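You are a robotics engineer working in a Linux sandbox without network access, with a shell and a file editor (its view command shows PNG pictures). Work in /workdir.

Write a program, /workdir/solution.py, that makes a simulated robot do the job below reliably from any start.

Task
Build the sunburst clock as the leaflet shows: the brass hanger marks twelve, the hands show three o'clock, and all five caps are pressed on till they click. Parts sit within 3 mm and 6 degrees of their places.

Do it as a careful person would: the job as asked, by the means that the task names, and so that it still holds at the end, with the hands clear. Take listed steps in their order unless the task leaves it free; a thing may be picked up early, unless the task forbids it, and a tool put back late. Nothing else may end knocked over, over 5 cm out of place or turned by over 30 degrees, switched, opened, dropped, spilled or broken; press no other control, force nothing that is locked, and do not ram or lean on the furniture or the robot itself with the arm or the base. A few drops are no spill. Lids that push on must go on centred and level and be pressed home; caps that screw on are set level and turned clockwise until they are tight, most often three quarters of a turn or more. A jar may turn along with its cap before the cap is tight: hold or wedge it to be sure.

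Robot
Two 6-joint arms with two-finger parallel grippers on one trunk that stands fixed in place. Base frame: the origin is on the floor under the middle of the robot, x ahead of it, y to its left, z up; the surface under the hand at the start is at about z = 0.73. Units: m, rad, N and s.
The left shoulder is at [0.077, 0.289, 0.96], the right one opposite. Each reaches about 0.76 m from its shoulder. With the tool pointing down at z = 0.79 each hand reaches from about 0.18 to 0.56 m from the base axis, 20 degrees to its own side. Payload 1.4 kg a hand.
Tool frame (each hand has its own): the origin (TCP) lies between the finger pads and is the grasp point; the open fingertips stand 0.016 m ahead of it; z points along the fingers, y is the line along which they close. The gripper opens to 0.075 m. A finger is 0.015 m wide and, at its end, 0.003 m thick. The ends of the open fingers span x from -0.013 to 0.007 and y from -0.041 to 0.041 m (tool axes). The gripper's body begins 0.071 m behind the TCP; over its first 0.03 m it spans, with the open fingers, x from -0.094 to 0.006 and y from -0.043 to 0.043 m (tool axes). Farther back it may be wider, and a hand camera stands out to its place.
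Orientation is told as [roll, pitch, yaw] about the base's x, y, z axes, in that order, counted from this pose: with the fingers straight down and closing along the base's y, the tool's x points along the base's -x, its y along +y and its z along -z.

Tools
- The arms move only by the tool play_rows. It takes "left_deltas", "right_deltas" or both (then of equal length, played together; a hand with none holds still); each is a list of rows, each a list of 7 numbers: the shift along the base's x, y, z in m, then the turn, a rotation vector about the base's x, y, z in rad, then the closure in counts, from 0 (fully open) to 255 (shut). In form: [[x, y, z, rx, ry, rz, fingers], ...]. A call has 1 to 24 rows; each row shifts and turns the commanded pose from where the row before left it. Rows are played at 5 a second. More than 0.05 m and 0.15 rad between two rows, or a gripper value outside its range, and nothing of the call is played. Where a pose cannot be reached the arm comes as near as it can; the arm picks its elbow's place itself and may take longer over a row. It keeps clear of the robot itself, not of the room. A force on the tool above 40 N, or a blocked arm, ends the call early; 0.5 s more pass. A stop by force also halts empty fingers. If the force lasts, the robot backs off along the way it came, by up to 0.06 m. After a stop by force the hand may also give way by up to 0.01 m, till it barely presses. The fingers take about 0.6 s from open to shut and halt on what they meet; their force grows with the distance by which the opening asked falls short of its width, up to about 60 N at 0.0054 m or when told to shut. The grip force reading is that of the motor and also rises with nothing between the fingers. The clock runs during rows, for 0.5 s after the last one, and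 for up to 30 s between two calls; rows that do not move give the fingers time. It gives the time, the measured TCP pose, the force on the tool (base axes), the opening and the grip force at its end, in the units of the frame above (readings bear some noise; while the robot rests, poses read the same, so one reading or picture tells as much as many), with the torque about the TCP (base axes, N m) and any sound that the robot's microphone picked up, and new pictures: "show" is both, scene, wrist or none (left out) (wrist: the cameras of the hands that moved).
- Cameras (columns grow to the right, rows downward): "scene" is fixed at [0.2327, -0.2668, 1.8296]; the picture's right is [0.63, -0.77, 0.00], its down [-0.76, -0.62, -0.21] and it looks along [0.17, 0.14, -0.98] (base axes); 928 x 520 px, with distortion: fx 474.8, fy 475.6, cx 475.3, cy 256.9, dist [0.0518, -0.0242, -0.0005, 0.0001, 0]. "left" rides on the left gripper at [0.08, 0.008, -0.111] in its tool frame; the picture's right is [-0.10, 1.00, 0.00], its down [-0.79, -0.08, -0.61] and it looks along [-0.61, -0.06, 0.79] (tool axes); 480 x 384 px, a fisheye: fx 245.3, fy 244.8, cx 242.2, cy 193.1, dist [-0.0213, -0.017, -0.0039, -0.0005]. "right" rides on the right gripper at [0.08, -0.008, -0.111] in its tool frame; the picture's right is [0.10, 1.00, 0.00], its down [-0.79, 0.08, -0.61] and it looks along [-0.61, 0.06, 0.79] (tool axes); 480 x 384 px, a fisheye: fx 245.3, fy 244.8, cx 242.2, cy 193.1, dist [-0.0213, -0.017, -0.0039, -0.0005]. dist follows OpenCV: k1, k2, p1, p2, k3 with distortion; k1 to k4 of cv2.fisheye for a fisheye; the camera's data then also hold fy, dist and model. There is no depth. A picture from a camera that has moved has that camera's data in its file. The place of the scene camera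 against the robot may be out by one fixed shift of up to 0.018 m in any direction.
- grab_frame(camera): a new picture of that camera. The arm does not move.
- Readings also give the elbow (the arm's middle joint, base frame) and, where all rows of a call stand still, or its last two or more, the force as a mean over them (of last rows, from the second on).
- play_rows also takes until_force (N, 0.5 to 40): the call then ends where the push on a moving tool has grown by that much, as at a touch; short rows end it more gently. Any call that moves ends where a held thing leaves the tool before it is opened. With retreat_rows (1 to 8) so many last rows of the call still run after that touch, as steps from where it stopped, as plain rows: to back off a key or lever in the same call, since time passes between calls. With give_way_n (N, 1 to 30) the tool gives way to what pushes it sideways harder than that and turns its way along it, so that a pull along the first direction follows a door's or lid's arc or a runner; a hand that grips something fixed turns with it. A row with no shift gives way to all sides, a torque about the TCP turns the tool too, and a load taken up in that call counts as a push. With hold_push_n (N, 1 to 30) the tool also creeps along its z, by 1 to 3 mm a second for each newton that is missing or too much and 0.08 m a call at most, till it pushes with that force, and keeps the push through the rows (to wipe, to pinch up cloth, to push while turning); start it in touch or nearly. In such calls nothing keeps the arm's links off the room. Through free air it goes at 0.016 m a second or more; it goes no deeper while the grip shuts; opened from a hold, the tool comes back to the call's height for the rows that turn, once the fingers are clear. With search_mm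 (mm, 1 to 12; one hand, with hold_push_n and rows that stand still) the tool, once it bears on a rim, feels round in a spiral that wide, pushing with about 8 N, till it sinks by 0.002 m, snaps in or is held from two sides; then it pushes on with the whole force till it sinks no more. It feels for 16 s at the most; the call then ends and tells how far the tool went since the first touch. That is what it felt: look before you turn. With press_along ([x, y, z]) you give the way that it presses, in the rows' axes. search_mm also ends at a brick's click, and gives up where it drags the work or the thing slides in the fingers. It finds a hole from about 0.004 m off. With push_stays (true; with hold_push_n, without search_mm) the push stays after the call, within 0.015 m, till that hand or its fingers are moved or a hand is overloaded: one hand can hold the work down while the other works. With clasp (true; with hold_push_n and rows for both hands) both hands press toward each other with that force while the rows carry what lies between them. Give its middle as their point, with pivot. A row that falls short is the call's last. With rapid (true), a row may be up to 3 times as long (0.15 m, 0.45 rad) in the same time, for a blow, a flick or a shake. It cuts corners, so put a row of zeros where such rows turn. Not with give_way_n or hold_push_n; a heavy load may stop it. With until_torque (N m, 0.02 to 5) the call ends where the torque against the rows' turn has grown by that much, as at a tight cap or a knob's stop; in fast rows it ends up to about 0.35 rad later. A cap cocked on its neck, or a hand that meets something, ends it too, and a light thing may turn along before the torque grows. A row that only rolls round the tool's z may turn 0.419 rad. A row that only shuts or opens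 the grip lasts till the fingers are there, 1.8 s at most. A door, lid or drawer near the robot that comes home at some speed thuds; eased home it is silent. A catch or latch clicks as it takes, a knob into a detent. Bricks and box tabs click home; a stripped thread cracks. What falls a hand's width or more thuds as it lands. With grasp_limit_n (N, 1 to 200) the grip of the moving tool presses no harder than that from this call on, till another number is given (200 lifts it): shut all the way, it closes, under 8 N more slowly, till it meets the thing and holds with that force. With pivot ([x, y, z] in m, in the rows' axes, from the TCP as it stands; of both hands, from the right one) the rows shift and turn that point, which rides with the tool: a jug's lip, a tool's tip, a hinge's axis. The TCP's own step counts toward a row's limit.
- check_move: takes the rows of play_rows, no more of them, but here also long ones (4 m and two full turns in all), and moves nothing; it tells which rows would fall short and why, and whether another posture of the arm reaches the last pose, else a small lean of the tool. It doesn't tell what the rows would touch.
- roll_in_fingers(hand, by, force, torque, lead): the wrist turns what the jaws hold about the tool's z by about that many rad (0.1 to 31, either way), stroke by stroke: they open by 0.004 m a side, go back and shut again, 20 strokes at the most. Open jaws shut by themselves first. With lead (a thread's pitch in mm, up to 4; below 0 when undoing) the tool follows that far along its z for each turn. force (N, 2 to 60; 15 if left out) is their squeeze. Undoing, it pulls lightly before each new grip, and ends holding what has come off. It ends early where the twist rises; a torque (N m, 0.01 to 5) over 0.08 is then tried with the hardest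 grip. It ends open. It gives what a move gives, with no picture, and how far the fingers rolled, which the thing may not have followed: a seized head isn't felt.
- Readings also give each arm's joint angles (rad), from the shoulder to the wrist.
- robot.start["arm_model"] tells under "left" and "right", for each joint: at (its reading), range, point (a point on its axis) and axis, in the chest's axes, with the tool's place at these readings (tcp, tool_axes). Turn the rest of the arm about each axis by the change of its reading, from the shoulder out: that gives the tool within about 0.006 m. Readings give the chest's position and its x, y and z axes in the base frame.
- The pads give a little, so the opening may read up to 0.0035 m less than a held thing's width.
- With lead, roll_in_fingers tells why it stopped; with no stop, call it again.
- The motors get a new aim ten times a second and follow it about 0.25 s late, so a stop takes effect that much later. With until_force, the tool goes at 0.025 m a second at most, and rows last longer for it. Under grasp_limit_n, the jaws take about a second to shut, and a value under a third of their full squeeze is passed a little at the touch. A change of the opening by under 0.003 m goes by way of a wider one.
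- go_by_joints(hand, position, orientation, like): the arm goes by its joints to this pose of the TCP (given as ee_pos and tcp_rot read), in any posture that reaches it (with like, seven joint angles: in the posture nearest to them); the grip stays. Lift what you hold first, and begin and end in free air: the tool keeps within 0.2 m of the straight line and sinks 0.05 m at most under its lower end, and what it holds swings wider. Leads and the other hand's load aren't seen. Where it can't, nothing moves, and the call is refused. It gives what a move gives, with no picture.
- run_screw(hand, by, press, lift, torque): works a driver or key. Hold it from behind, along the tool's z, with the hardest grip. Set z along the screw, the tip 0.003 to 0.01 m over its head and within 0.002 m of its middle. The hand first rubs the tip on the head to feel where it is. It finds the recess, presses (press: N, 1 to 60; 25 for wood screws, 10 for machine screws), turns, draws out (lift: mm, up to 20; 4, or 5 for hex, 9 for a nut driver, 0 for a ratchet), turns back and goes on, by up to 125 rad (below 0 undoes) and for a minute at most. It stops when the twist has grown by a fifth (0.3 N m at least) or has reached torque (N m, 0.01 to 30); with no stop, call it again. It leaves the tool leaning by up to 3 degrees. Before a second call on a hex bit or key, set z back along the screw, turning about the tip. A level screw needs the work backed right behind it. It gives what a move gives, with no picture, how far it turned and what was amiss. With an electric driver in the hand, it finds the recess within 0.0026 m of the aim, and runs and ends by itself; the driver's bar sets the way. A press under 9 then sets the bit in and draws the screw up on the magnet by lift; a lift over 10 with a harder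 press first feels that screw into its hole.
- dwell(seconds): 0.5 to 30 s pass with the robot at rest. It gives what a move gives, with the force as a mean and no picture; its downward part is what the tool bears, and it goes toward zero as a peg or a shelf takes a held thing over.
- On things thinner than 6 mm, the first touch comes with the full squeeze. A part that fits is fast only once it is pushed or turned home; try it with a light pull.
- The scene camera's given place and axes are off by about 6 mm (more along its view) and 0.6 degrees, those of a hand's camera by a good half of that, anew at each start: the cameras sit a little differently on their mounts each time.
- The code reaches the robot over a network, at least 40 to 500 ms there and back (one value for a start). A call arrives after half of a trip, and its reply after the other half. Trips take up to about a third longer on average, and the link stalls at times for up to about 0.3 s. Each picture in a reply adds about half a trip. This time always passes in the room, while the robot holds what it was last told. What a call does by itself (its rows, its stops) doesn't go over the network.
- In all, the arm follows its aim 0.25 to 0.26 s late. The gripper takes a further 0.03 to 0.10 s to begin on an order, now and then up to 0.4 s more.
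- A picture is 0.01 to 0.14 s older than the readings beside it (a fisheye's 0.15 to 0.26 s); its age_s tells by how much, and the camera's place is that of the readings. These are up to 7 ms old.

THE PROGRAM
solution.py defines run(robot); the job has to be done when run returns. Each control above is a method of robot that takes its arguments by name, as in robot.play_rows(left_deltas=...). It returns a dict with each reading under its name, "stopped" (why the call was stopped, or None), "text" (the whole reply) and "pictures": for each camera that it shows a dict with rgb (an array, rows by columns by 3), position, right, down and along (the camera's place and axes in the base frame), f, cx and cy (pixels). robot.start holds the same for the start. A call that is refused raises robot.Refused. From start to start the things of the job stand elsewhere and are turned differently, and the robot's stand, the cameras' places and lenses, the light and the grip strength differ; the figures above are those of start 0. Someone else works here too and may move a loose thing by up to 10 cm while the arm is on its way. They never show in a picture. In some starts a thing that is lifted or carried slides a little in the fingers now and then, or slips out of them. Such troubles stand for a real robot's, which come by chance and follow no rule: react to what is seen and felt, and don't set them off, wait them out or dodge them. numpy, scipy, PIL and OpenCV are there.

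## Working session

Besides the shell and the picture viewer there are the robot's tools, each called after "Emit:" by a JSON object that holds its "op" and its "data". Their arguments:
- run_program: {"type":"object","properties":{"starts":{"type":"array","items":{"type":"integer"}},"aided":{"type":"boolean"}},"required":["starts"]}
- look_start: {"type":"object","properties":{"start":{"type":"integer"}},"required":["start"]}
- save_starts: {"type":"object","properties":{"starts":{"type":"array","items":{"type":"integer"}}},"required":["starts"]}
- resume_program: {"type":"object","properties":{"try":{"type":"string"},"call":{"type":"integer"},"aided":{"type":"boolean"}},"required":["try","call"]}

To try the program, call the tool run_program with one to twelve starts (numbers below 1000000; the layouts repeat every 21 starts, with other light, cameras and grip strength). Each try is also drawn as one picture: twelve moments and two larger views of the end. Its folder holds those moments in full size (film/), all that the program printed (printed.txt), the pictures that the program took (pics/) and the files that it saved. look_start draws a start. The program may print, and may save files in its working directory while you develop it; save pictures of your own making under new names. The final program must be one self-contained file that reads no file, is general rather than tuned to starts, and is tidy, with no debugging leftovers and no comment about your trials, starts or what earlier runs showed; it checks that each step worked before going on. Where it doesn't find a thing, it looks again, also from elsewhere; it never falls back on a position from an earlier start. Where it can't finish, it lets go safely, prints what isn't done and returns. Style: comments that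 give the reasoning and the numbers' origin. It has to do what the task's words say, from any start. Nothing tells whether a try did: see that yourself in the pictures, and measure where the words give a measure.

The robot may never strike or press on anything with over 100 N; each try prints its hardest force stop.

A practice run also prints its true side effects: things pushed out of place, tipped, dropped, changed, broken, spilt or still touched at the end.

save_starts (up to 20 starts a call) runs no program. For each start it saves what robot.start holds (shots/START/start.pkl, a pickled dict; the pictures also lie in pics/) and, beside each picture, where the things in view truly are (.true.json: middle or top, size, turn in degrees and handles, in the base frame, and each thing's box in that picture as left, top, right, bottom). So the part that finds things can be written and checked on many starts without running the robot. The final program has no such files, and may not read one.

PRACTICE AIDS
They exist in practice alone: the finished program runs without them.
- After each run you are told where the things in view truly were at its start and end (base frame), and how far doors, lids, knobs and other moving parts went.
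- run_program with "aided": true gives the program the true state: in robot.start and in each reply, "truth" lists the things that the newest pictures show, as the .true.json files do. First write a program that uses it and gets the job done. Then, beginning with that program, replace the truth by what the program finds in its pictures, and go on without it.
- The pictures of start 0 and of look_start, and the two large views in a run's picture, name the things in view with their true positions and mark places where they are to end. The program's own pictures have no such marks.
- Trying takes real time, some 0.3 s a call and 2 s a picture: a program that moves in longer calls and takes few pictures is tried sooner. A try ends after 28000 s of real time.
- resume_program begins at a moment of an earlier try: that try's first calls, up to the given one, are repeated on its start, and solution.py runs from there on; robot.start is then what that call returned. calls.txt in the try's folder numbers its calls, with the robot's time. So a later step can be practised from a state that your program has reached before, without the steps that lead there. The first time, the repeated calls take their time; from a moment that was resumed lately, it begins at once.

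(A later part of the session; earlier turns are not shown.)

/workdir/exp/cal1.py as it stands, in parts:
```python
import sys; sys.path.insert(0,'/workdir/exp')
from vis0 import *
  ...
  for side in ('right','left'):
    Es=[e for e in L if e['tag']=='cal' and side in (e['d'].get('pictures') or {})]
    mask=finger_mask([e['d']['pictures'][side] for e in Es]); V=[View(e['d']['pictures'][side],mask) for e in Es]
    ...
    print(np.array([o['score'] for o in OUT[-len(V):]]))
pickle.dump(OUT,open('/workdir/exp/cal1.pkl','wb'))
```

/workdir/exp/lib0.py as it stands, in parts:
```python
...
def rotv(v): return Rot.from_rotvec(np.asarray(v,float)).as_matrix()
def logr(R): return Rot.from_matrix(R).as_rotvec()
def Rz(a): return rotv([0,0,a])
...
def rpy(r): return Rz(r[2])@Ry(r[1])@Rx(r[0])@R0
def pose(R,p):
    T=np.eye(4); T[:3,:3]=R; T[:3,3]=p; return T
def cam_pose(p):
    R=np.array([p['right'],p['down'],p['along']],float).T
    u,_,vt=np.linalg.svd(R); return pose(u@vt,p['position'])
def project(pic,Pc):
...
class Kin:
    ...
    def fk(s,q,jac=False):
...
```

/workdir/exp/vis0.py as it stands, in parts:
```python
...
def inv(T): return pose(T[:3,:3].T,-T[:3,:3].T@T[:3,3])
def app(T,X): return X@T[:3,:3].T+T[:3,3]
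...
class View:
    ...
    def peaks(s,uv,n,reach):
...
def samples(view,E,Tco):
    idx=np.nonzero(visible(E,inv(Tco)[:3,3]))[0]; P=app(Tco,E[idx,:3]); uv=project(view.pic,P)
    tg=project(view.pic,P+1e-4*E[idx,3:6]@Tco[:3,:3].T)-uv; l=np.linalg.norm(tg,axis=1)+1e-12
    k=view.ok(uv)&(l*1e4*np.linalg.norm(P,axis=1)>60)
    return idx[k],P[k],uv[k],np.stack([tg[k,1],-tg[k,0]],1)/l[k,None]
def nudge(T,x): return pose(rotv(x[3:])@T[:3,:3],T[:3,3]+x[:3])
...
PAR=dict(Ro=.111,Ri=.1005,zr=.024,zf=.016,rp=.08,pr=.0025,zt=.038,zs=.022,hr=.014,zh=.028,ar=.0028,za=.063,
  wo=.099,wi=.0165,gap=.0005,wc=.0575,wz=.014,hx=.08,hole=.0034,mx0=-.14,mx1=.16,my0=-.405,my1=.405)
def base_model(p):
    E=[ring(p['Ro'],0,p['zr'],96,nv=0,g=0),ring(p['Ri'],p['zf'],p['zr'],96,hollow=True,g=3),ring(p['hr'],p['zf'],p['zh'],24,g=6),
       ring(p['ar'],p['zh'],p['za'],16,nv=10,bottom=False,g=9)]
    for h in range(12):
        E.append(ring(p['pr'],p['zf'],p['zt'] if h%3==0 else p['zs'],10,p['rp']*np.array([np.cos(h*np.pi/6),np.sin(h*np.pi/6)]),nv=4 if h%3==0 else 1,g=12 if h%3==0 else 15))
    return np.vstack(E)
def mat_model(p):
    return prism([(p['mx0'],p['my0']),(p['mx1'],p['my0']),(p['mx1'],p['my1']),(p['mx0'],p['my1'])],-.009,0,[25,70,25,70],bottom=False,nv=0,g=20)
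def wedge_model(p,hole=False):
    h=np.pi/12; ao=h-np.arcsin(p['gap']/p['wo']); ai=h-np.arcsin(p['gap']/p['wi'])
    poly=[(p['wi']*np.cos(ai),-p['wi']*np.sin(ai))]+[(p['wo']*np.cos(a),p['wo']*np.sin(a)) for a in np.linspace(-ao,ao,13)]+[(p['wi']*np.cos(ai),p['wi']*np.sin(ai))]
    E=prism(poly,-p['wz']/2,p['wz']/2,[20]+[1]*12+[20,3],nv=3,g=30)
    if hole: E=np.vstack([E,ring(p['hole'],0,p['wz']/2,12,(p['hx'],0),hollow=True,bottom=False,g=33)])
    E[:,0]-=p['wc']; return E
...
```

View /workdir/view/a.png

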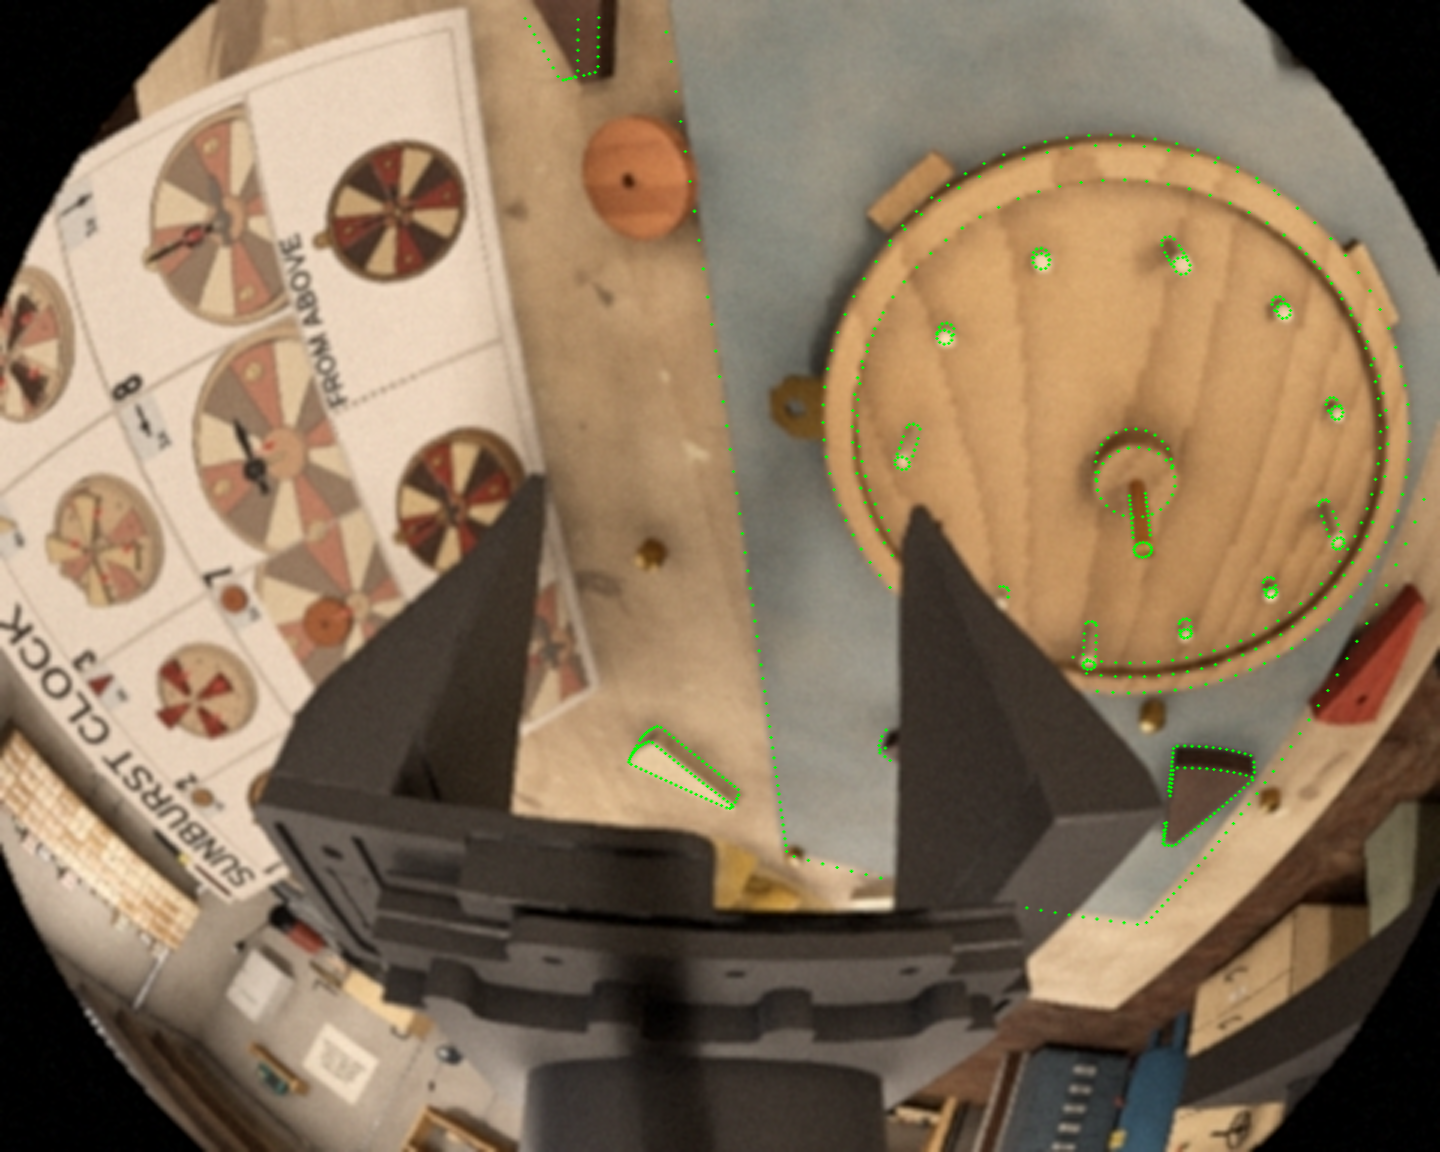

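```bash
cd /workdir && cat > exp/cal2.py <<'EOF'
import sys; sys.path.insert(0,'/workdir/exp')
from vis0 import *
np.set_printoptions(precision=2,suppress=True,linewidth=160)
O=[o for o in pickle.load(open('/workdir/exp/cal1.pkl','rb')) if o['score']>0.27]
par=dict(PAR); par.update(bx=.46,by=-.187,byaw=0.); keys=[k for k in par if k!='wz']
wp={}
for o in O:
    o['v']=View(o['e']['d']['pictures'][o['side']],o['mask']); o['v'].pic=dict(o['v'].pic)
    o['w']=[]
    for t in o['truth']:
        if 'wedge' in t['name'] and t['tilt']==0 and t['centre'][2] in (0.737,0.746):
            k=(o['s'],)+tuple(t['centre']); wp.setdefault(k,dict(x=np.zeros(3),t=t,i=len(wp))); o['w'].append(k)
cams={k:np.zeros(4) for k in sorted({(o['s'],o['side']) for o in O})}; ck=list(cams)
FREE_LENS=len(sys.argv)>1
nK=len(keys); nW=3*len(wp); nC=4*len(cams); N=nK+nW+nC+6*len(O)
def lens(o,d=0):
    x=cams[o['s'],o['side']]+d; p=dict(o['v'].pic); p0=o['e']['d']['pictures'][o['side']]
    p.update(f=p0['f']*(1+x[0]),fy=p0['fy']*(1+x[0]),cx=p0['cx']+x[1]*245,cy=p0['cy']+x[2]*245,dist=p0['dist']+[x[3],0,0,0]); return p
def models(p): 
    Tb=pose(Rz(p['byaw']),[p['bx'],p['by'],.739]); return Tb,np.vstack([base_model(p),mat_model(p)]),wedge_model(p),wedge_model(p,True)
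for it,(reach,sg) in enumerate([(4,1.5),(3,1.2),(3,1),(3,.8),(2.5,.7),(2.5,.6),(2.5,.6),(2.5,.6),(2.5,.6)]):
    M=models(par); D=[models({**par,k:par[k]+1e-5}) for k in keys]
    dB=np.stack([(app(d[0],d[1][:,:3])-app(M[0],M[1][:,:3]))*1e5 for d in D],-1)
    dW=[np.stack([(d[j][:,:3]-M[j][:,:3])*1e5 for d in D],-1) for j in (2,3)]
    H=np.zeros((N,N)); g=np.zeros(N); stat={}
    for io,o in enumerate(O):
        v=o['v']; v.pic=lens(o); Tcw=inv(o['T']); items=[(M[1],M[0],dB,None)]
        for k in o['w']:
            w=wp[k]; j=int('pad' in w['t']['name']); To=pose(Rz(np.radians(w['t']['yaw'])+w['x'][2]),np.array(w['t']['centre'])+[*w['x'][:2],0])
            items.append((M[2+j],To,np.einsum('ab,nbk->nak',To[:3,:3],dW[j]),w))
        for E,To,dX,w in items:
            idx,P,uv,n=samples(v,E,Tcw@To)
            k=np.linalg.norm(P,axis=1)<(0.33 if w else 0.5); idx,P,uv,n=idx[k],P[k],uv[k],n[k]
            if len(idx)<5: continue
            pos,wt=v.peaks(uv,n,reach); r=wt*np.exp(-.5*(pos/sg)**2); S=r.sum(1); y=(r*pos).sum(1)/(S+1e-9); ww=S/(S+.15)
            G=np.stack([((project(v.pic,P+1e-5*e)-uv)*n).sum(1)*1e5 for e in np.eye(3)],1)@Tcw[:3,:3]
            Xw=app(To,E[idx,:3])
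            J=[np.einsum('na,nak->nk',G,dX[idx]),-G,-np.cross(Xw-o['T'][:3,3],G)]; I=[np.arange(nK),nK+nW+nC+6*io+np.arange(6)]
            J.append(np.stack([((project(lens(o,1e-5*e),P)-uv)*n).sum(1)*1e5 for e in np.eye(4)],1)); I.append(nK+nW+4*ck.index((o['s'],o['side']))+np.arange(4))
            if w: J.append(np.c_[G[:,:2],np.cross(Xw-To[:3,3],G)[:,2]]); I.append(nK+3*w['i']+np.arange(3))
            J=np.hstack(J); I=np.concatenate(I)
            H[np.ix_(I,I)]+=(J.T*ww)@J; g[I]+=J.T@(ww*y)
            for gg in np.unique(E[idx,13]): m=E[idx,13]==gg; stat.setdefault(int(gg),[]).append(np.c_[y[m],ww[m],S[m]])
    pr=np.r_[np.full(nK,1/.01**2),np.tile([1/.0002**2,1/.0002**2,1/.004**2],len(wp)),np.full(nC,1/.02**2 if FREE_LENS else 1e14),np.full(6*len(O),1/.02**2)]
    g[nK:nK+nW]-=pr[nK:nK+nW]*np.concatenate([w['x'] for w in wp.values()])
    x=np.linalg.solve(H+np.diag(pr),g)*1.3
    for i,k in enumerate(keys): par[k]+=x[i]
    for w in wp.values(): w['x']+=x[nK+3*w['i']:][:3]
    for i,k in enumerate(ck): cams[k]+=x[nK+nW+4*i:][:4]
    for io,o in enumerate(O): o['T']=nudge(o['T'],x[nK+nW+nC+6*io:][:6])
    if it in (4,8): print({k:round(float(v)*1e3,2) for k,v in par.items()})
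for k,v in sorted(stat.items()):
    v=np.vstack(v); print(k,len(v),'mean %.2f rms %.2f S %.2f'%(np.average(v[:,0],weights=v[:,1]),np.sqrt(np.average(v[:,0]**2,weights=v[:,1])),v[:,2].mean()),end=' | ')
print(); print('wedge resid',np.std([w['x'] for w in wp.values()],0)*1e3)
if FREE_LENS: print({k:v*[100,245,245,100] for k,v in cams.items()})
for o in O: del o['v']
if not FREE_LENS: pickle.dump((O,par),open('/workdir/exp/cal2.pkl','wb'))
EOF
export OMP_NUM_THREADS=1; (python3 exp/cal2.py > /tmp/a.txt &  python3 exp/cal2.py lens > /tmp/b.txt; wait); cat /tmp/a.txt /tmp/b.txt
```

```text
{'Ro': 111.64, 'Ri': 101.16, 'zr': 27.2, 'zf': 21.28, 'rp': 80.05, 'pr': 2.52, 'zt': 40.68, 'zs': 27.6, 'hr': 14.62, 'zh': 32.16, 'ar': 2.8, 'za': 68.07, 'wo': 96.67, 'wi': 14.28, 'gap': -0.33, 'wc': 55.06, 'wz': 14.0, 'hx': 77.14, 'hole': 3.04, 'mx0': -138.53, 'mx1': 161.06, 'my0': -399.65, 'my1': 405.3, 'bx': 462.93, 'by': -190.07, 'byaw': -0.31}
{'Ro': 111.63, 'Ri': 101.11, 'zr': 27.26, 'zf': 21.31, 'rp': 80.01, 'pr': 2.55, 'zt': 40.84, 'zs': 27.8, 'hr': 14.64, 'zh': 32.4, 'ar': 2.8, 'za': 68.64, 'wo': 97.32, 'wi': 14.88, 'gap': -0.17, 'wc': 55.73, 'wz': 14.0, 'hx': 77.79, 'hole': 3.03, 'mx0': -137.78, 'mx1': 161.04, 'my0': -399.57, 'my1': 405.13, 'bx': 463.06, 'by': -190.16, 'byaw': -0.45}
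0 8018 mean -0.01 rms 0.40 S 0.62 | 1 2306 mean 0.17 rms 0.46 S 0.43 | 3 8092 mean -0.03 rms 0.34 S 0.70 | 4 5714 mean 0.03 rms 0.39 S 0.61 | 6 2043 mean -0.02 rms 0.42 S 0.44 | 7 983 mean 0.04 rms 0.34 S 0.59 | 8 329 mean 0.02 rms 0.52 S 0.39 | 9 1285 mean -0.02 rms 0.44 S 0.54 | 11 1551 mean 0.02 rms 0.18 S 0.84 | 12 3328 mean -0.07 rms 0.41 S 0.66 | 13 1704 mean 0.08 rms 0.38 S 0.46 | 14 2585 mean -0.02 rms 0.46 S 0.40 | 15 6780 mean -0.01 rms 0.39 S 0.67 | 16 3369 mean 0.04 rms 0.42 S 0.47 | 17 1268 mean -0.04 rms 0.50 S 0.42 | 20 9798 mean 0.04 rms 0.37 S 0.45 | 30 9622 mean -0.07 rms 0.27 S 0.75 | 31 4408 mean 0.17 rms 0.34 S 0.67 | 32 906 mean 0.02 rms 0.31 S 0.71 | 33 510 mean 0.01 rms 0.23 S 0.86 | 
wedge resid [0.12 0.15 2.41]
{'Ro': 111.65, 'Ri': 101.16, 'zr': 27.07, 'zf': 21.12, 'rp': 80.06, 'pr': 2.52, 'zt': 40.42, 'zs': 27.39, 'hr': 14.64, 'zh': 31.88, 'ar': 2.8, 'za': 67.68, 'wo': 96.64, 'wi': 14.25, 'gap': -0.34, 'wc': 55.08, 'wz': 14.0, 'hx': 77.12, 'hole': 3.04, 'mx0': -138.56, 'mx1': 161.22, 'my0': -399.97, 'my1': 405.22, 'bx': 462.91, 'by': -189.99, 'byaw': -0.39}
{'Ro': 111.63, 'Ri': 101.12, 'zr': 27.17, 'zf': 21.2, 'rp': 80.02, 'pr': 2.55, 'zt': 40.71, 'zs': 27.68, 'hr': 14.65, 'zh': 32.25, 'ar': 2.8, 'za': 68.42, 'wo': 97.38, 'wi': 14.97, 'gap': -0.15, 'wc': 55.81, 'wz': 14.0, 'hx': 77.84, 'hole': 3.04, 'mx0': -137.85, 'mx1': 161.08, 'my0': -399.71, 'my1': 404.55, 'bx': 463.08, 'by': -190.13, 'byaw': -0.65}
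0 8028 mean -0.01 rms 0.40 S 0.62 | 1 2306 mean 0.16 rms 0.46 S 0.43 | 3 8093 mean -0.03 rms 0.34 S 0.70 | 4 5722 mean 0.03 rms 0.39 S 0.61 | 6 2047 mean -0.02 rms 0.41 S 0.44 | 7 984 mean 0.03 rms 0.34 S 0.59 | 8 331 mean 0.02 rms 0.52 S 0.39 | 9 1284 mean -0.01 rms 0.44 S 0.55 | 11 1550 mean 0.02 rms 0.17 S 0.84 | 12 3332 mean -0.08 rms 0.42 S 0.66 | 13 1711 mean 0.08 rms 0.38 S 0.46 | 14 2591 mean -0.01 rms 0.46 S 0.41 | 15 6791 mean -0.01 rms 0.39 S 0.67 | 16 3376 mean 0.03 rms 0.42 S 0.46 | 17 1270 mean -0.04 rms 0.50 S 0.42 | 20 9825 mean 0.04 rms 0.38 S 0.45 | 30 9658 mean -0.08 rms 0.27 S 0.75 | 31 4406 mean 0.18 rms 0.35 S 0.67 | 32 905 mean 0.02 rms 0.31 S 0.70 | 33 513 mean 0.01 rms 0.24 S 0.86 | 
wedge resid [0.12 0.13 2.51]
{(1, 'left'): array([ 0.8 ,  2.78,  1.54, -0.31]), (1, 'right'): array([ 0.07,  0.51, -0.98, -0.25]), (2, 'left'): array([ 0.25,  0.58, -3.18, -0.63]), (2, 'right'): array([-0.08,  1.16, -0.33, -0.15]), (3, 'left'): array([-0.19,  1.34,  0.21, -0.01]), (3, 'right'): array([ 0.31,  0.92, -0.81, -0.31]), (4, 'left'): array([-0.6 , -0.8 , -2.06, -0.41]), (4, 'right'): array([-0.07,  0.74, -0.04, -0.1 ])}
```

```bash
cd /workdir && export OMP_NUM_THREADS=1; python3 - <<'EOF'
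s=open('exp/cal2.py').read()
s=s.replace("O=[o for o in pickle.load(open('/workdir/exp/cal1.pkl','rb')) if o['score']>0.27]","O,par=pickle.load(open('/workdir/exp/cal2.pkl','rb'))")
s=s.replace("par=dict(PAR); par.update(bx=.46,by=-.187,byaw=0.); keys=[k for k in par if k!='wz']","par.update(wo=.0995,wi=.0171,gap=.0004,wc=.058,hx=.08,za=.07,zt=.042,zh=.034,mx0=-.137); keys=[k for k in par if k not in ('hx',)]")
s=s.replace("[(4,1.5),(3,1.2),(3,1),(3,.8),(2.5,.7),(2.5,.6),(2.5,.6),(2.5,.6),(2.5,.6)]","[(3,1.2),(3,1),(3,.8)]+[(2.5,.7)]*12").replace("(4,8)","(8,14)").replace("if not FREE_LENS: pickle.dump((O,par),open('/workdir/exp/cal2.pkl','wb'))","pickle.dump((O,par),open('/workdir/exp/cal3%s.pkl'%('l' if FREE_LENS else ''),'wb'))")
open('exp/cal3.py','w').write(s)
EOF
(python3 exp/cal3.py > /tmp/a.txt &  python3 exp/cal3.py lens > /tmp/b.txt; wait); head -2 /tmp/a.txt; head -2 /tmp/b.txt; tail -1 /tmp/b.txt
cat > exp/kin1.py <<'EOF'
import sys; sys.path.insert(0,'/workdir/exp')
from vis0 import *
from scipy.optimize import least_squares
np.set_printoptions(precision=2,suppress=True,linewidth=180)
O,par=pickle.load(open('/workdir/exp/cal3.pkl','rb'))
for s in (1,2,3,4):
  st=pickle.load(open(f'/workdir/shots/{s}/start.pkl','rb'))
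  for side in ('right','left'):
    K=Kin(st,side); S=[o for o in O if o['s']==s and o['side']==side]; A=[];Y=[];fk=[]
    for o in S:
        d=o['e']['d']; q=np.array(d[side+'_joint angles'])[K.J]; F,J,ax,pt=K.fk(q,True)
        M=pose(rpy(d[side+'_tcp_rot']),d[side+'_ee_pos']); C=cam_pose(d['pictures'][side]); fk.append(np.r_[(F[:3,3]-M[:3,3])*1e3,np.degrees(logr(F[:3,:3]@M[:3,:3].T))])
        Tt=o['T']@inv(C)@M   # true tool if mount exact
        o['q']=q;o['M']=M;o['Tt']=Tt;o['J']=J
    print(s,side,'fk-read',np.mean(fk,0),np.std(fk,0))
    def res(x):
        r=[]
        for o in S:
            P=K.fk(o['q']+x[:6])@inv(K.fk(o['q']))@o['M']@pose(rotv(x[9:12]),x[6:9])
            r.append(np.r_[(o['Tt'][:3,3]-P[:3,3])*1e3,np.degrees(logr(o['Tt'][:3,:3]@P[:3,:3].T))*3])
        return np.r_[np.concatenate(r),x[6:9]/.004,x[9:]/.01]
    r=least_squares(res,np.zeros(12),loss='soft_l1')
    e=r.fun[:-6].reshape(-1,6)/[1,1,1,3,3,3]
    print('   dq',np.degrees(r.x[:6]),'mount',r.x[6:9]*1e3,np.degrees(r.x[9:]),'rms',e.std(0),len(S))
EOF
python3 exp/kin1.py
```

```text
{'Ro': 111.59, 'Ri': 101.1, 'zr': 27.16, 'zf': 21.17, 'rp': 80.0, 'pr': 2.53, 'zt': 40.71, 'zs': 27.71, 'hr': 14.64, 'zh': 32.23, 'ar': 2.79, 'za': 68.51, 'wo': 99.52, 'wi': 16.94, 'gap': 0.33, 'wc': 57.92, 'wz': 13.07, 'hx': 80.0, 'hole': 3.04, 'mx0': -137.61, 'mx1': 160.89, 'my0': -399.46, 'my1': 400.23, 'bx': 463.05, 'by': -190.1, 'byaw': -0.28}
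{'Ro': 111.6, 'Ri': 101.1, 'zr': 27.16, 'zf': 21.17, 'rp': 80.0, 'pr': 2.53, 'zt': 40.71, 'zs': 27.71, 'hr': 14.64, 'zh': 32.23, 'ar': 2.79, 'za': 68.51, 'wo': 99.52, 'wi': 16.92, 'gap': 0.33, 'wc': 57.93, 'wz': 13.06, 'hx': 80.0, 'hole': 3.04, 'mx0': -137.61, 'mx1': 160.9, 'my0': -399.48, 'my1': 400.04, 'bx': 463.04, 'by': -190.09, 'byaw': -0.3}
{'Ro': 111.6, 'Ri': 101.11, 'zr': 27.06, 'zf': 21.06, 'rp': 80.0, 'pr': 2.53, 'zt': 40.57, 'zs': 27.58, 'hr': 14.64, 'zh': 32.1, 'ar': 2.79, 'za': 68.31, 'wo': 99.53, 'wi': 16.96, 'gap': 0.33, 'wc': 57.93, 'wz': 13.05, 'hx': 80.0, 'hole': 3.04, 'mx0': -137.62, 'mx1': 160.89, 'my0': -399.52, 'my1': 400.46, 'bx': 463.06, 'by': -190.1, 'byaw': -0.41}
{'Ro': 111.61, 'Ri': 101.11, 'zr': 27.07, 'zf': 21.07, 'rp': 80.0, 'pr': 2.53, 'zt': 40.59, 'zs': 27.6, 'hr': 14.64, 'zh': 32.11, 'ar': 2.79, 'za': 68.34, 'wo': 99.53, 'wi': 16.94, 'gap': 0.33, 'wc': 57.93, 'wz': 13.05, 'hx': 80.0, 'hole': 3.04, 'mx0': -137.62, 'mx1': 160.89, 'my0': -399.52, 'my1': 400.09, 'bx': 463.06, 'by': -190.09, 'byaw': -0.38}
{(1, 'left'): array([ 0.33,  1.96,  1.24, -0.05]), (1, 'right'): array([ 0.05,  0.59, -0.46, -0.19]), (2, 'left'): array([ 0.03,  1.48,  0.38, -0.06]), (2, 'right'): array([-0.07,  0.79, -0.6 , -0.14]), (3, 'left'): array([-0.09,  1.44,  0.24, -0.03]), (3, 'right'): array([ 0.36,  1.05, -0.36, -0.29]), (4, 'left'): array([-0.05,  0.72,  0.16, -0.15]), (4, 'right'): array([ 0.06,  0.58, -0.28, -0.16])}
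1 right fk-read [-0.04 -0.07 -0.14 -0.   -0.   -0.01] [0.22 0.28 0.32 0.06 0.06 0.04]
   dq [  0.82  -3.25   7.82 -10.35   0.06   2.94] mount [  0.94  -4.05 -15.9 ] [-0.23 -0.17  0.05] rms [3.87 7.18 2.63 0.22 0.17 0.17] 24
1 left fk-read [ 0.21 -0.01 -0.04 -0.02 -0.02  0.03] [0.27 0.24 0.33 0.05 0.06 0.05]
   dq [ 0.73  2.98 -3.88  3.4   3.24 -0.46] mount [-4.94  3.81  0.36] [-0.12  0.07 -0.05] rms [3.25 7.3  5.61 1.31 0.87 0.63] 16
2 right fk-read [-0.06 -0.31 -0.04  0.    0.01 -0.04] [0.28 0.3  0.23 0.05 0.06 0.06]
   dq [-0.18  3.37 -4.66  5.75  1.62 -3.04] mount [3.31 5.49 0.23] [-0.21 -0.11 -0.06] rms [3.54 3.59 3.17 0.22 0.21 0.25] 21
2 left fk-read [-0.01 -0.32 -0.04 -0.02  0.01 -0.01] [0.31 0.37 0.43 0.06 0.09 0.06]
   dq [ 0.65 -1.79  2.48 -3.04  0.55  1.86] mount [-0.19  0.34 -5.51] [ 0.18 -0.45  0.  ] rms [1.37 3.17 2.34 0.27 0.15 0.24] 12
3 right fk-read [-0.07 -0.12 -0.12 -0.01  0.01 -0.03] [0.18 0.29 0.3  0.05 0.05 0.07]
   dq [-0.05  2.39 -3.07  3.34  1.15 -1.59] mount [-2.35  1.63  1.9 ] [-0.67 -0.13 -0.02] rms [2.38 4.85 1.83 0.38 0.22 0.31] 25
3 left fk-read [ 0.   -0.22  0.15 -0.02 -0.   -0.02] [0.24 0.27 0.34 0.04 0.06 0.05]
   dq [ 1.16 -1.87  2.63 -3.02  1.85  3.  ] mount [-1.21 -2.41  0.01] [-0.27 -0.18  0.03] rms [2.06 3.11 4.98 0.55 0.49 0.41] 16
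4 right fk-read [ 0.05 -0.24  0.16  0.01 -0.01 -0.03] [0.34 0.26 0.31 0.06 0.07 0.08]
   dq [-0.78 -0.12  0.97 -1.52 -1.01  2.95] mount [-2.5   0.01 -3.74] [ 0.01 -0.36  0.02] rms [1.31 1.2  1.22 0.39 0.18 0.18] 25
4 left fk-read [ 0.03 -0.17 -0.   -0.01  0.03 -0.03] [0.24 0.27 0.17 0.04 0.04 0.04]
   dq [-0.33  3.21 -5.75  7.05  2.28  1.23] mount [-3.13  1.32  2.6 ] [-0.07  0.24 -0.02] rms [4.34 5.85 3.56 0.62 1.24 0.59] 11
```

```bash
cd /workdir && export OMP_NUM_THREADS=1; cat > exp/kin2.py <<'EOF'
import sys; sys.path.insert(0,'/workdir/exp')
from vis0 import *
np.set_printoptions(precision=1,suppress=True,linewidth=180,formatter={'float':lambda x:'%6.1f'%x})
O,par=pickle.load(open('/workdir/exp/cal3.pkl','rb'))
for s,side in ((1,'right'),(4,'right')):
    st=pickle.load(open(f'/workdir/shots/{s}/start.pkl','rb'))
    K=Kin(st,side); S=[o for o in O if o['s']==s and o['side']==side]
    for o in S:
        d=o['e']['d']; q=np.array(d[side+'_joint angles'])[K.J]; F,J,ax,pt=K.fk(q,True)
        M=pose(rpy(d[side+'_tcp_rot']),d[side+'_ee_pos']); C=cam_pose(d['pictures'][side])
        Tt=o['T']@inv(C)@M; A=Rz(-q[0])
        e=np.r_[Tt[:3,3]-M[:3,3],logr(Tt[:3,:3]@M[:3,:3].T)]
        print(np.degrees(q),'dp',A@e[:3]*1e3,'dr',np.degrees(A@e[3:]),'dq',np.degrees(np.linalg.solve(J,e)))
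    print()
EOF
python3 exp/kin2.py
```

```text
[ -26.4   32.6   84.4   49.1   91.6  -86.5] dp [   0.5  -10.4    9.9] dr [   0.9   -5.7   -2.2] dq [  -1.5   -4.9    6.6   -7.3   -0.7    0.9]
[ -22.6   21.3  116.5   17.4   92.7  -66.6] dp [  -0.5   -8.7   12.8] dr [   1.5   -5.8   -1.8] dq [  -1.8   -4.7    5.3   -6.5   -1.3    0.6]
[ -16.5   40.1   68.3   47.1   90.9  -12.0] dp [   0.8   -7.1   10.3] dr [   1.7   -5.8   -1.8] dq [  -1.3   -6.1    9.2   -8.9   -1.3    1.1]
[ -12.1   28.9   86.1   37.9   90.5   -5.4] dp [  -0.4   -5.3   12.1] dr [   1.6   -6.1   -1.9] dq [  -1.2   -5.8    7.7   -8.0   -1.1    1.3]
[  -5.3   38.1   76.4   38.7   90.2   -2.6] dp [  -1.6   -1.8   11.4] dr [   1.6   -5.9   -1.7] dq [  -0.7   -6.4    9.6   -9.1   -1.0    1.7]
[   3.0   46.5   57.6   58.0   90.5  -33.8] dp [  -3.6    1.4    6.8] dr [   1.5   -5.9   -2.1] dq [  -0.3   -8.6   14.3  -11.6   -0.8    2.2]
[   0.2   47.5   56.3   54.1   88.3   50.5] dp [  -1.3    0.6   10.5] dr [   1.0   -5.9   -1.8] dq [  -0.1   -8.4   14.2  -11.7   -0.4    1.9]
[   4.9   37.7   70.8   44.8   89.3    7.0] dp [  -1.5    1.6   11.6] dr [   1.6   -5.8   -1.9] dq [  -0.2   -6.7   10.0   -9.1   -0.7    2.2]
[  11.9   43.3   68.6   51.6   90.9  -69.3] dp [  -4.2    4.6    8.2] dr [   1.2   -5.7   -2.1] dq [   0.3   -6.9   11.0   -9.8   -0.5    2.6]
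[   9.9   42.1   78.7   54.5   90.5    4.1] dp [   0.2    5.1    2.0] dr [   0.6   -6.1   -2.0] dq [   0.3   -6.2    9.7   -9.5   -0.4    2.3]
[  21.0    7.4  116.1   39.5   92.1  -51.0] dp [  -1.5    8.2    8.9] dr [   1.3   -5.9   -2.2] dq [   1.0   -5.4    4.9   -5.2   -0.3    3.4]
[  14.4   32.9   78.8   45.2   91.4  -27.9] dp [  -2.9    8.0    9.6] dr [   1.4   -5.9   -1.7] dq [   0.6   -6.3    9.0   -8.5   -0.4    2.6]
[  13.1   39.4   76.0   36.6   90.8  -11.9] dp [  -3.1    7.0   11.8] dr [   1.7   -5.9   -1.5] dq [   0.4   -6.6   10.1   -9.3   -0.6    2.4]
[  10.1   52.1   53.5   73.7   90.3   56.4] dp [  -1.5    3.7    1.5] dr [   0.2   -6.4   -2.0] dq [   0.3  -10.1   17.6  -13.9   -0.2    2.3]
[  15.8   20.3   95.1   66.6   90.2   60.0] dp [   1.1    3.1   -0.3] dr [   0.1   -6.4   -2.2] dq [   0.3   -5.9    7.4   -7.8   -0.2    2.5]
[  33.3   -1.3  128.7   27.6   94.7  -78.8] dp [  -2.6   14.0   12.7] dr [   1.5   -5.8   -1.7] dq [   2.5   -5.4    4.0   -4.0    0.4    4.4]
[  21.7   26.3  102.8   40.5   90.0   17.5] dp [   1.0    8.7    4.8] dr [   0.8   -6.3   -1.9] dq [   0.9   -5.6    7.3   -8.0   -0.3    2.9]
[  27.5   25.7   90.1   59.7   90.0  -10.3] dp [   1.1   10.2    2.0] dr [   0.8   -6.1   -2.3] dq [   1.0   -5.5    7.0   -7.5   -0.6    3.3]
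[  29.9   32.6   95.9   52.1   90.0   -2.7] dp [   1.6   10.8   -0.4] dr [   0.5   -6.2   -2.3] dq [   1.1   -5.2    7.3   -8.3   -0.6    3.4]
[  20.5   33.3   88.2   59.1   90.0   88.6] dp [   1.5    5.9    3.9] dr [   0.1   -6.4   -2.0] dq [   0.8   -6.1    8.7   -9.1   -0.1    2.8]
[  40.5   25.1   93.3   53.7   91.4  -63.9] dp [   0.4   14.8    5.1] dr [   0.8   -5.9   -2.2] dq [   1.9   -5.0    6.3   -7.1   -0.3    4.2]
[  24.6   50.6   60.2   52.8   88.1   80.4] dp [  -2.3    9.3   10.4] dr [   0.9   -6.1   -1.8] dq [   0.9   -8.6   14.8  -12.4   -0.1    2.9]
[  30.4   50.9   60.0   39.3   88.9   33.2] dp [  -2.8   10.2   12.9] dr [   1.6   -6.1   -1.8] dq [   0.8   -8.4   14.7  -12.4   -0.1    3.0]
[  39.2   50.0   66.2   46.1   88.8   52.3] dp [   1.8   14.5   11.7] dr [   0.7   -5.1   -1.7] dq [   1.5   -5.9    9.2   -8.4    0.3    3.3]

[ -35.5   47.3   53.1   69.9   89.1   65.0] dp [   5.9   -5.1    1.6] dr [   2.2   -0.7   -3.6] dq [  -1.3    0.1   -0.1   -0.7   -1.8    2.6]
[ -27.6   54.7   37.2   76.6   88.9   49.7] dp [   7.5   -3.8    1.9] dr [   2.0   -0.6   -3.7] dq [  -1.1    1.4   -2.6    0.6   -1.4    3.0]
[ -14.0   13.2  109.7   28.6   93.7  -72.3] dp [  -1.3    1.6   -0.3] dr [   3.3   -1.1   -2.8] dq [  -0.6   -0.6    0.5   -0.8   -1.9    3.5]
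[ -18.7   11.6  109.3   40.4   89.8   12.5] dp [   4.7    1.0    2.3] dr [   2.5   -1.3   -3.1] dq [  -1.0   -0.3    0.1   -1.1   -1.7    2.8]
[  -2.2   36.0   82.4   64.2   89.2  -61.0] dp [   0.9    1.9    0.1] dr [   1.6   -1.3   -4.1] dq [  -0.7   -0.6    0.6   -1.3   -1.7    3.3]
[  -7.1   17.7  103.6   32.3   86.3   66.0] dp [   3.0   -6.3    4.5] dr [   2.4   -0.7   -3.1] dq [  -1.5   -0.6    0.5   -0.8   -1.5    2.5]
[   0.1   55.1   40.0   76.4   89.2   51.5] dp [   5.8   -6.3    2.8] dr [   1.5   -0.8   -3.8] dq [  -1.2    0.0   -0.5   -0.4   -1.1    2.8]
[   8.5    8.4  113.7   51.6   89.6    8.8] dp [   4.3    0.6    1.3] dr [   1.3   -1.2   -3.9] dq [  -1.0   -0.4    0.1   -0.9   -1.0    3.1]
[  15.1   24.4  106.4   38.4   91.3  -71.6] dp [  -1.9    1.2    0.1] dr [   1.8   -1.0   -3.5] dq [  -0.5   -0.7    0.8   -1.0   -1.2    3.3]
[  11.3   60.9   33.9   73.7   90.7  -37.3] dp [   1.8    1.7    0.4] dr [   2.1   -1.1   -3.2] dq [  -0.5   -0.7    1.1   -1.5   -1.5    3.1]
[  17.9   14.6  100.1   61.3   90.3  -18.1] dp [   2.7    0.9    0.1] dr [   1.2   -1.2   -3.7] dq [  -0.8   -0.3    0.2   -1.1   -1.0    3.0]
[  23.3   11.8  128.6   20.3   92.4  -55.1] dp [  -1.1    1.3    0.6] dr [   2.0   -1.0   -3.1] dq [  -0.5   -0.7    0.5   -0.7   -1.0    3.2]
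[   8.4   28.9  103.6   32.4   89.1   67.9] dp [   3.3   -4.8    3.4] dr [   1.5   -0.9   -3.2] dq [  -1.1   -0.7    0.7   -0.9   -0.9    2.4]
[  18.2   33.8   89.5   35.2   91.9  -44.2] dp [  -0.1    0.1    0.6] dr [   2.3   -1.0   -3.2] dq [  -0.6   -0.5    0.5   -0.9   -1.1    3.3]
[  18.1   27.6   93.9   61.6   90.7   32.0] dp [   5.7   -1.5   -0.2] dr [   0.5   -1.3   -3.7] dq [  -0.9   -0.2    0.2   -1.2   -0.6    2.8]
[  24.1   21.3   92.7   60.6   90.5  -11.7] dp [   2.0    0.4   -0.3] dr [   1.1   -1.1   -3.7] dq [  -0.7   -0.4    0.5   -1.2   -0.8    3.1]
[  14.8   37.2   71.2   66.2   89.9   56.3] dp [   3.9   -3.5    2.1] dr [   0.9   -1.1   -3.4] dq [  -0.9   -0.7    0.9   -1.2   -0.7    2.6]
[  29.6   12.5  120.9   21.4   92.3  -32.9] dp [  -0.7   -0.0    0.6] dr [   2.1   -1.0   -2.9] dq [  -0.8   -0.7    0.6   -0.9   -1.0    2.9]
[  21.8   54.7   49.8   61.0   91.1  -26.1] dp [   2.2    0.9    0.9] dr [   1.8   -0.9   -3.0] dq [  -0.5   -0.1   -0.1   -0.6   -1.1    2.9]
[  33.2   38.1   87.9   58.5   90.2  -38.3] dp [   0.7    0.2   -1.6] dr [   0.6   -1.1   -4.0] dq [  -0.7   -0.3    0.6   -1.4   -0.8    3.3]
[  28.0   14.9  105.6   41.2   87.6   56.8] dp [   1.8   -5.3    2.1] dr [   1.4   -0.7   -3.3] dq [  -1.2   -0.8    1.0   -1.0   -0.6    2.4]
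[  28.3   49.9   53.1   64.0   89.1   39.0] dp [   3.0   -5.5    1.4] dr [   1.2   -0.9   -3.5] dq [  -1.0   -0.9    1.4   -1.5   -0.6    2.7]
[  40.0   56.4   56.4   53.5   90.9  -63.1] dp [  -3.1   -0.6   -3.0] dr [   1.7   -0.6   -3.4] dq [  -0.5   -0.8    2.1   -1.8   -0.9    3.3]
[  50.9   33.8   93.3   28.7   89.8   -6.5] dp [  -0.8   -1.9   -1.5] dr [   1.7   -0.6   -2.9] dq [  -0.7   -0.5    1.3   -1.4   -0.7    2.6]
[  45.6   50.8   44.5   66.5   89.5   49.6] dp [   1.3   -3.0   -0.6] dr [   0.9   -0.7   -3.0] dq [  -0.5   -1.5    3.1   -2.3   -0.1    2.7]
```

```bash
cd /workdir && export OMP_NUM_THREADS=1; cat > exp/kin3.py <<'EOF'
import sys; sys.path.insert(0,'/workdir/exp')
from vis0 import *
from scipy.optimize import least_squares
np.set_printoptions(precision=1,suppress=True,linewidth=220,formatter={'float':lambda x:'%5.2f'%x})
O,par=pickle.load(open('/workdir/exp/cal3.pkl','rb'))
for s in (1,2,3,4):
  st=pickle.load(open(f'/workdir/shots/{s}/start.pkl','rb'))
  for side in ('right','left'):
    K=Kin(st,side); S=[o for o in O if o['s']==s and o['side']==side]
    for o in S:
        d=o['e']['d']; q=np.array(d[side+'_joint angles'])[K.J]; F,J,ax,pt=K.fk(q,True)
        M=pose(rpy(d[side+'_tcp_rot']),d[side+'_ee_pos']); C=cam_pose(d['pictures'][side])
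        o['q']=q;o['M']=M;o['Tt']=o['T']@inv(C)@M;o['J']=J; o['F']=inv(F)@M
        g=np.array([0,0,-1.]); cg=app(F,np.array([-.044,0,-.11]))
        ms=[(1.,(pt[1]+pt[2])/2,1),(1.,(pt[2]+pt[3])/2,2),(.6,pt[3],2),(.4,pt[4],3),(.9,cg,5)]
        o['tau']=np.array([sum(m*np.cross(c-pt[j],g)@ax[j] for m,c,l in ms if l>=j) for j in range(6)])
        o['ft']=J.T@np.r_[d[side+'_ft_force'],d[side+'_torque']]
    for name,use in (('shift',[0,1,2]),('shift+flex',[0,1,2,4]),('shift+rot',[0,1,2,3]),('all',[0,1,2,3,4,5])):
      sc=np.r_[[.1]*6,[.003]*3,[.006]*3,[.03]*3,[.03 if 3 in use else 1e-7]*3,[.1 if 4 in use else 1e-7]*6,[.003 if 5 in use else 1e-7]*6]
      def res(y):
        x=y*sc; r=[]
        for o in S:
            P=nudge(K.fk(o['q']+x[:6]+x[18:24]*o['tau']+x[24:30]*np.tanh(o['ft']*3))@o['F'],np.r_[x[12:15],0,0,0]); P=pose(rotv(x[15:18]),[0,0,0])@P@pose(rotv(x[9:12]),x[6:9])
            r.append(np.r_[(o['Tt'][:3,3]-P[:3,3])*1e3,np.degrees(logr(o['Tt'][:3,:3]@P[:3,:3].T))*3]*2)
        return np.r_[np.concatenate(r),y]
      r=least_squares(res,np.zeros(30),loss='soft_l1',max_nfev=15); x=r.x*sc
      e=r.fun[:-30].reshape(-1,6)/[1,1,1,3,3,3]/2
      print(s,side[0],'%10s'%name,'mad',1.48*np.median(np.abs(e),0),*(('dq',np.degrees(x[:6]),'mnt',x[6:9]*1e3,np.degrees(x[9:12]),'sh',x[12:15]*1e3) if name=='shift' else ('flex',np.degrees(x[18:24]),'bl',np.degrees(x[24:30])) if name=='all' else ()))
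EOF
python3 exp/kin3.py
```

```text
1 r      shift mad [ 0.57  1.08  0.44  0.11  0.11  0.22] dq [ 0.34  0.06 -0.02 -5.91 -0.06  2.54] mnt [-0.89 -0.63 -3.94] [-0.29 -0.14  0.02] sh [-24.40 -4.57 -0.57]
1 r shift+flex mad [ 0.75  0.82  0.47  0.12  0.12  0.22]
1 r  shift+rot mad [ 0.59  1.08  0.44  0.10  0.11  0.23]
1 r        all mad [ 0.69  0.71  0.45  0.10  0.08  0.13] flex [ 0.00  0.50 -0.12  2.42  0.20 -0.01] bl [ 0.11 -0.01  0.03 -0.01  0.01  0.11]
1 l      shift mad [ 1.70  2.88  3.51  0.68  0.43  0.57] dq [ 1.79  0.56  0.77  1.39  3.54  0.58] mnt [-3.37  2.66  1.09] [ 0.07 -0.01 -0.02] sh [14.07  1.55  5.06]
1 l shift+flex mad [ 1.98  2.31  3.01  0.70  0.26  0.58]
1 l  shift+rot mad [ 2.17  2.19  1.07  0.58  0.68  0.52]
1 l        all mad [ 0.63  1.84  1.49  0.52  0.55  0.50] flex [ 0.00  0.16  0.45 -4.62 -1.13  0.00] bl [ 0.33 -0.05  0.08 -0.00  0.23 -0.14]
2 r      shift mad [ 0.48  1.41  0.37  0.14  0.18  0.29] dq [ 0.22 -0.22  0.28  4.54  1.75 -2.70] mnt [ 2.35  1.85 -4.92] [-0.22 -0.17 -0.03] sh [18.35  4.64 -7.04]
2 r shift+flex mad [ 0.34  1.12  0.39  0.13  0.09  0.31]
2 r  shift+rot mad [ 0.37  0.78  0.45  0.13  0.15  0.33]
2 r        all mad [ 0.22  0.53  0.22  0.12  0.10  0.23] flex [ 0.00  0.65  0.07  7.43  0.49 -0.00] bl [ 0.14 -0.08 -0.03  0.04 -0.06 -0.03]
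2 l      shift mad [ 0.45  0.63  0.98  0.20  0.07  0.17] dq [-0.48  0.38 -0.43 -2.37  0.18  0.82] mnt [-0.99 -0.64 -6.44] [ 0.16 -0.47 -0.00] sh [-12.70 -1.42  0.49]
2 l shift+flex mad [ 0.80  0.94  0.93  0.27  0.30  0.16]
2 l  shift+rot mad [ 0.58  0.44  0.72  0.07  0.13  0.15]
2 l        all mad [ 0.55  0.64  0.41  0.06  0.12  0.19] flex [-0.00  0.61 -0.37  4.82  2.53 -0.01] bl [ 0.07 -0.05  0.04 -0.04  0.01 -0.07]
3 r      shift mad [ 0.56  1.38  1.13  0.13  0.30  0.18] dq [-0.00 -0.22  0.54  2.58  1.21 -1.56] mnt [-4.09 -0.19 -2.49] [-0.68 -0.25  0.01] sh [13.23  3.95 -5.96]
3 r shift+flex mad [ 0.77  0.74  0.83  0.16  0.14  0.17]
3 r  shift+rot mad [ 0.71  0.99  0.46  0.14  0.34  0.17]
3 r        all mad [ 0.40  0.64  0.32  0.12  0.25  0.13] flex [ 0.00  0.58 -0.36  4.94  0.58 -0.01] bl [ 0.18 -0.01 -0.04  0.01  0.04 -0.05]
3 l      shift mad [ 1.46  0.63  2.13  0.39  0.17  0.29] dq [ 0.77 -0.63  1.43 -3.39  1.73  2.58] mnt [-1.37 -1.81  3.94] [-0.14 -0.01  0.00] sh [-7.97  1.56  7.20]
3 l shift+flex mad [ 1.45  0.51  1.18  0.41  0.20  0.29]
3 l  shift+rot mad [ 1.46  0.78  2.31  0.28  0.16  0.29]
3 l        all mad [ 1.65  0.58  2.80  0.30  0.23  0.21] flex [-0.00 -0.68  4.81  1.75  0.22 -0.01] bl [-0.02  0.27 -0.03  0.01  0.03 -0.12]
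4 r      shift mad [ 0.74  1.34  0.77  0.42  0.20  0.22] dq [-0.36 -0.20  0.44 -0.97 -0.91  3.36] mnt [-2.82  0.02 -5.31] [-0.00 -0.33  0.02] sh [ 0.18 -3.14 -4.32]
4 r shift+flex mad [ 0.50  1.32  0.74  0.40  0.16  0.22]
4 r  shift+rot mad [ 0.58  0.89  0.36  0.09  0.14  0.18]
4 r        all mad [ 0.39  0.76  0.29  0.06  0.09  0.19] flex [ 0.00  0.50  0.28  3.30 -0.49  0.01] bl [ 0.12 -0.07  0.06 -0.04  0.06 -0.01]
4 l      shift mad [ 0.60  2.03  4.03  0.43  0.60  0.39] dq [ 0.43 -0.03 -1.97  6.75  2.45  1.97] mnt [-1.00  2.16 -0.11] [-0.06  0.18 -0.03] sh [15.41 -2.73 -9.72]
4 l shift+flex mad [ 2.15  1.60  2.74  0.31  0.80  0.36]
4 l  shift+rot mad [ 0.79  2.10  1.52  0.49  0.77  0.35]
4 l        all mad [ 0.54  2.47  1.60  0.31  0.28  0.34] flex [-0.00  1.01 -4.30 21.10  0.01 -0.00] bl [-0.06 -0.02  0.25  0.10  0.06  0.03]
```

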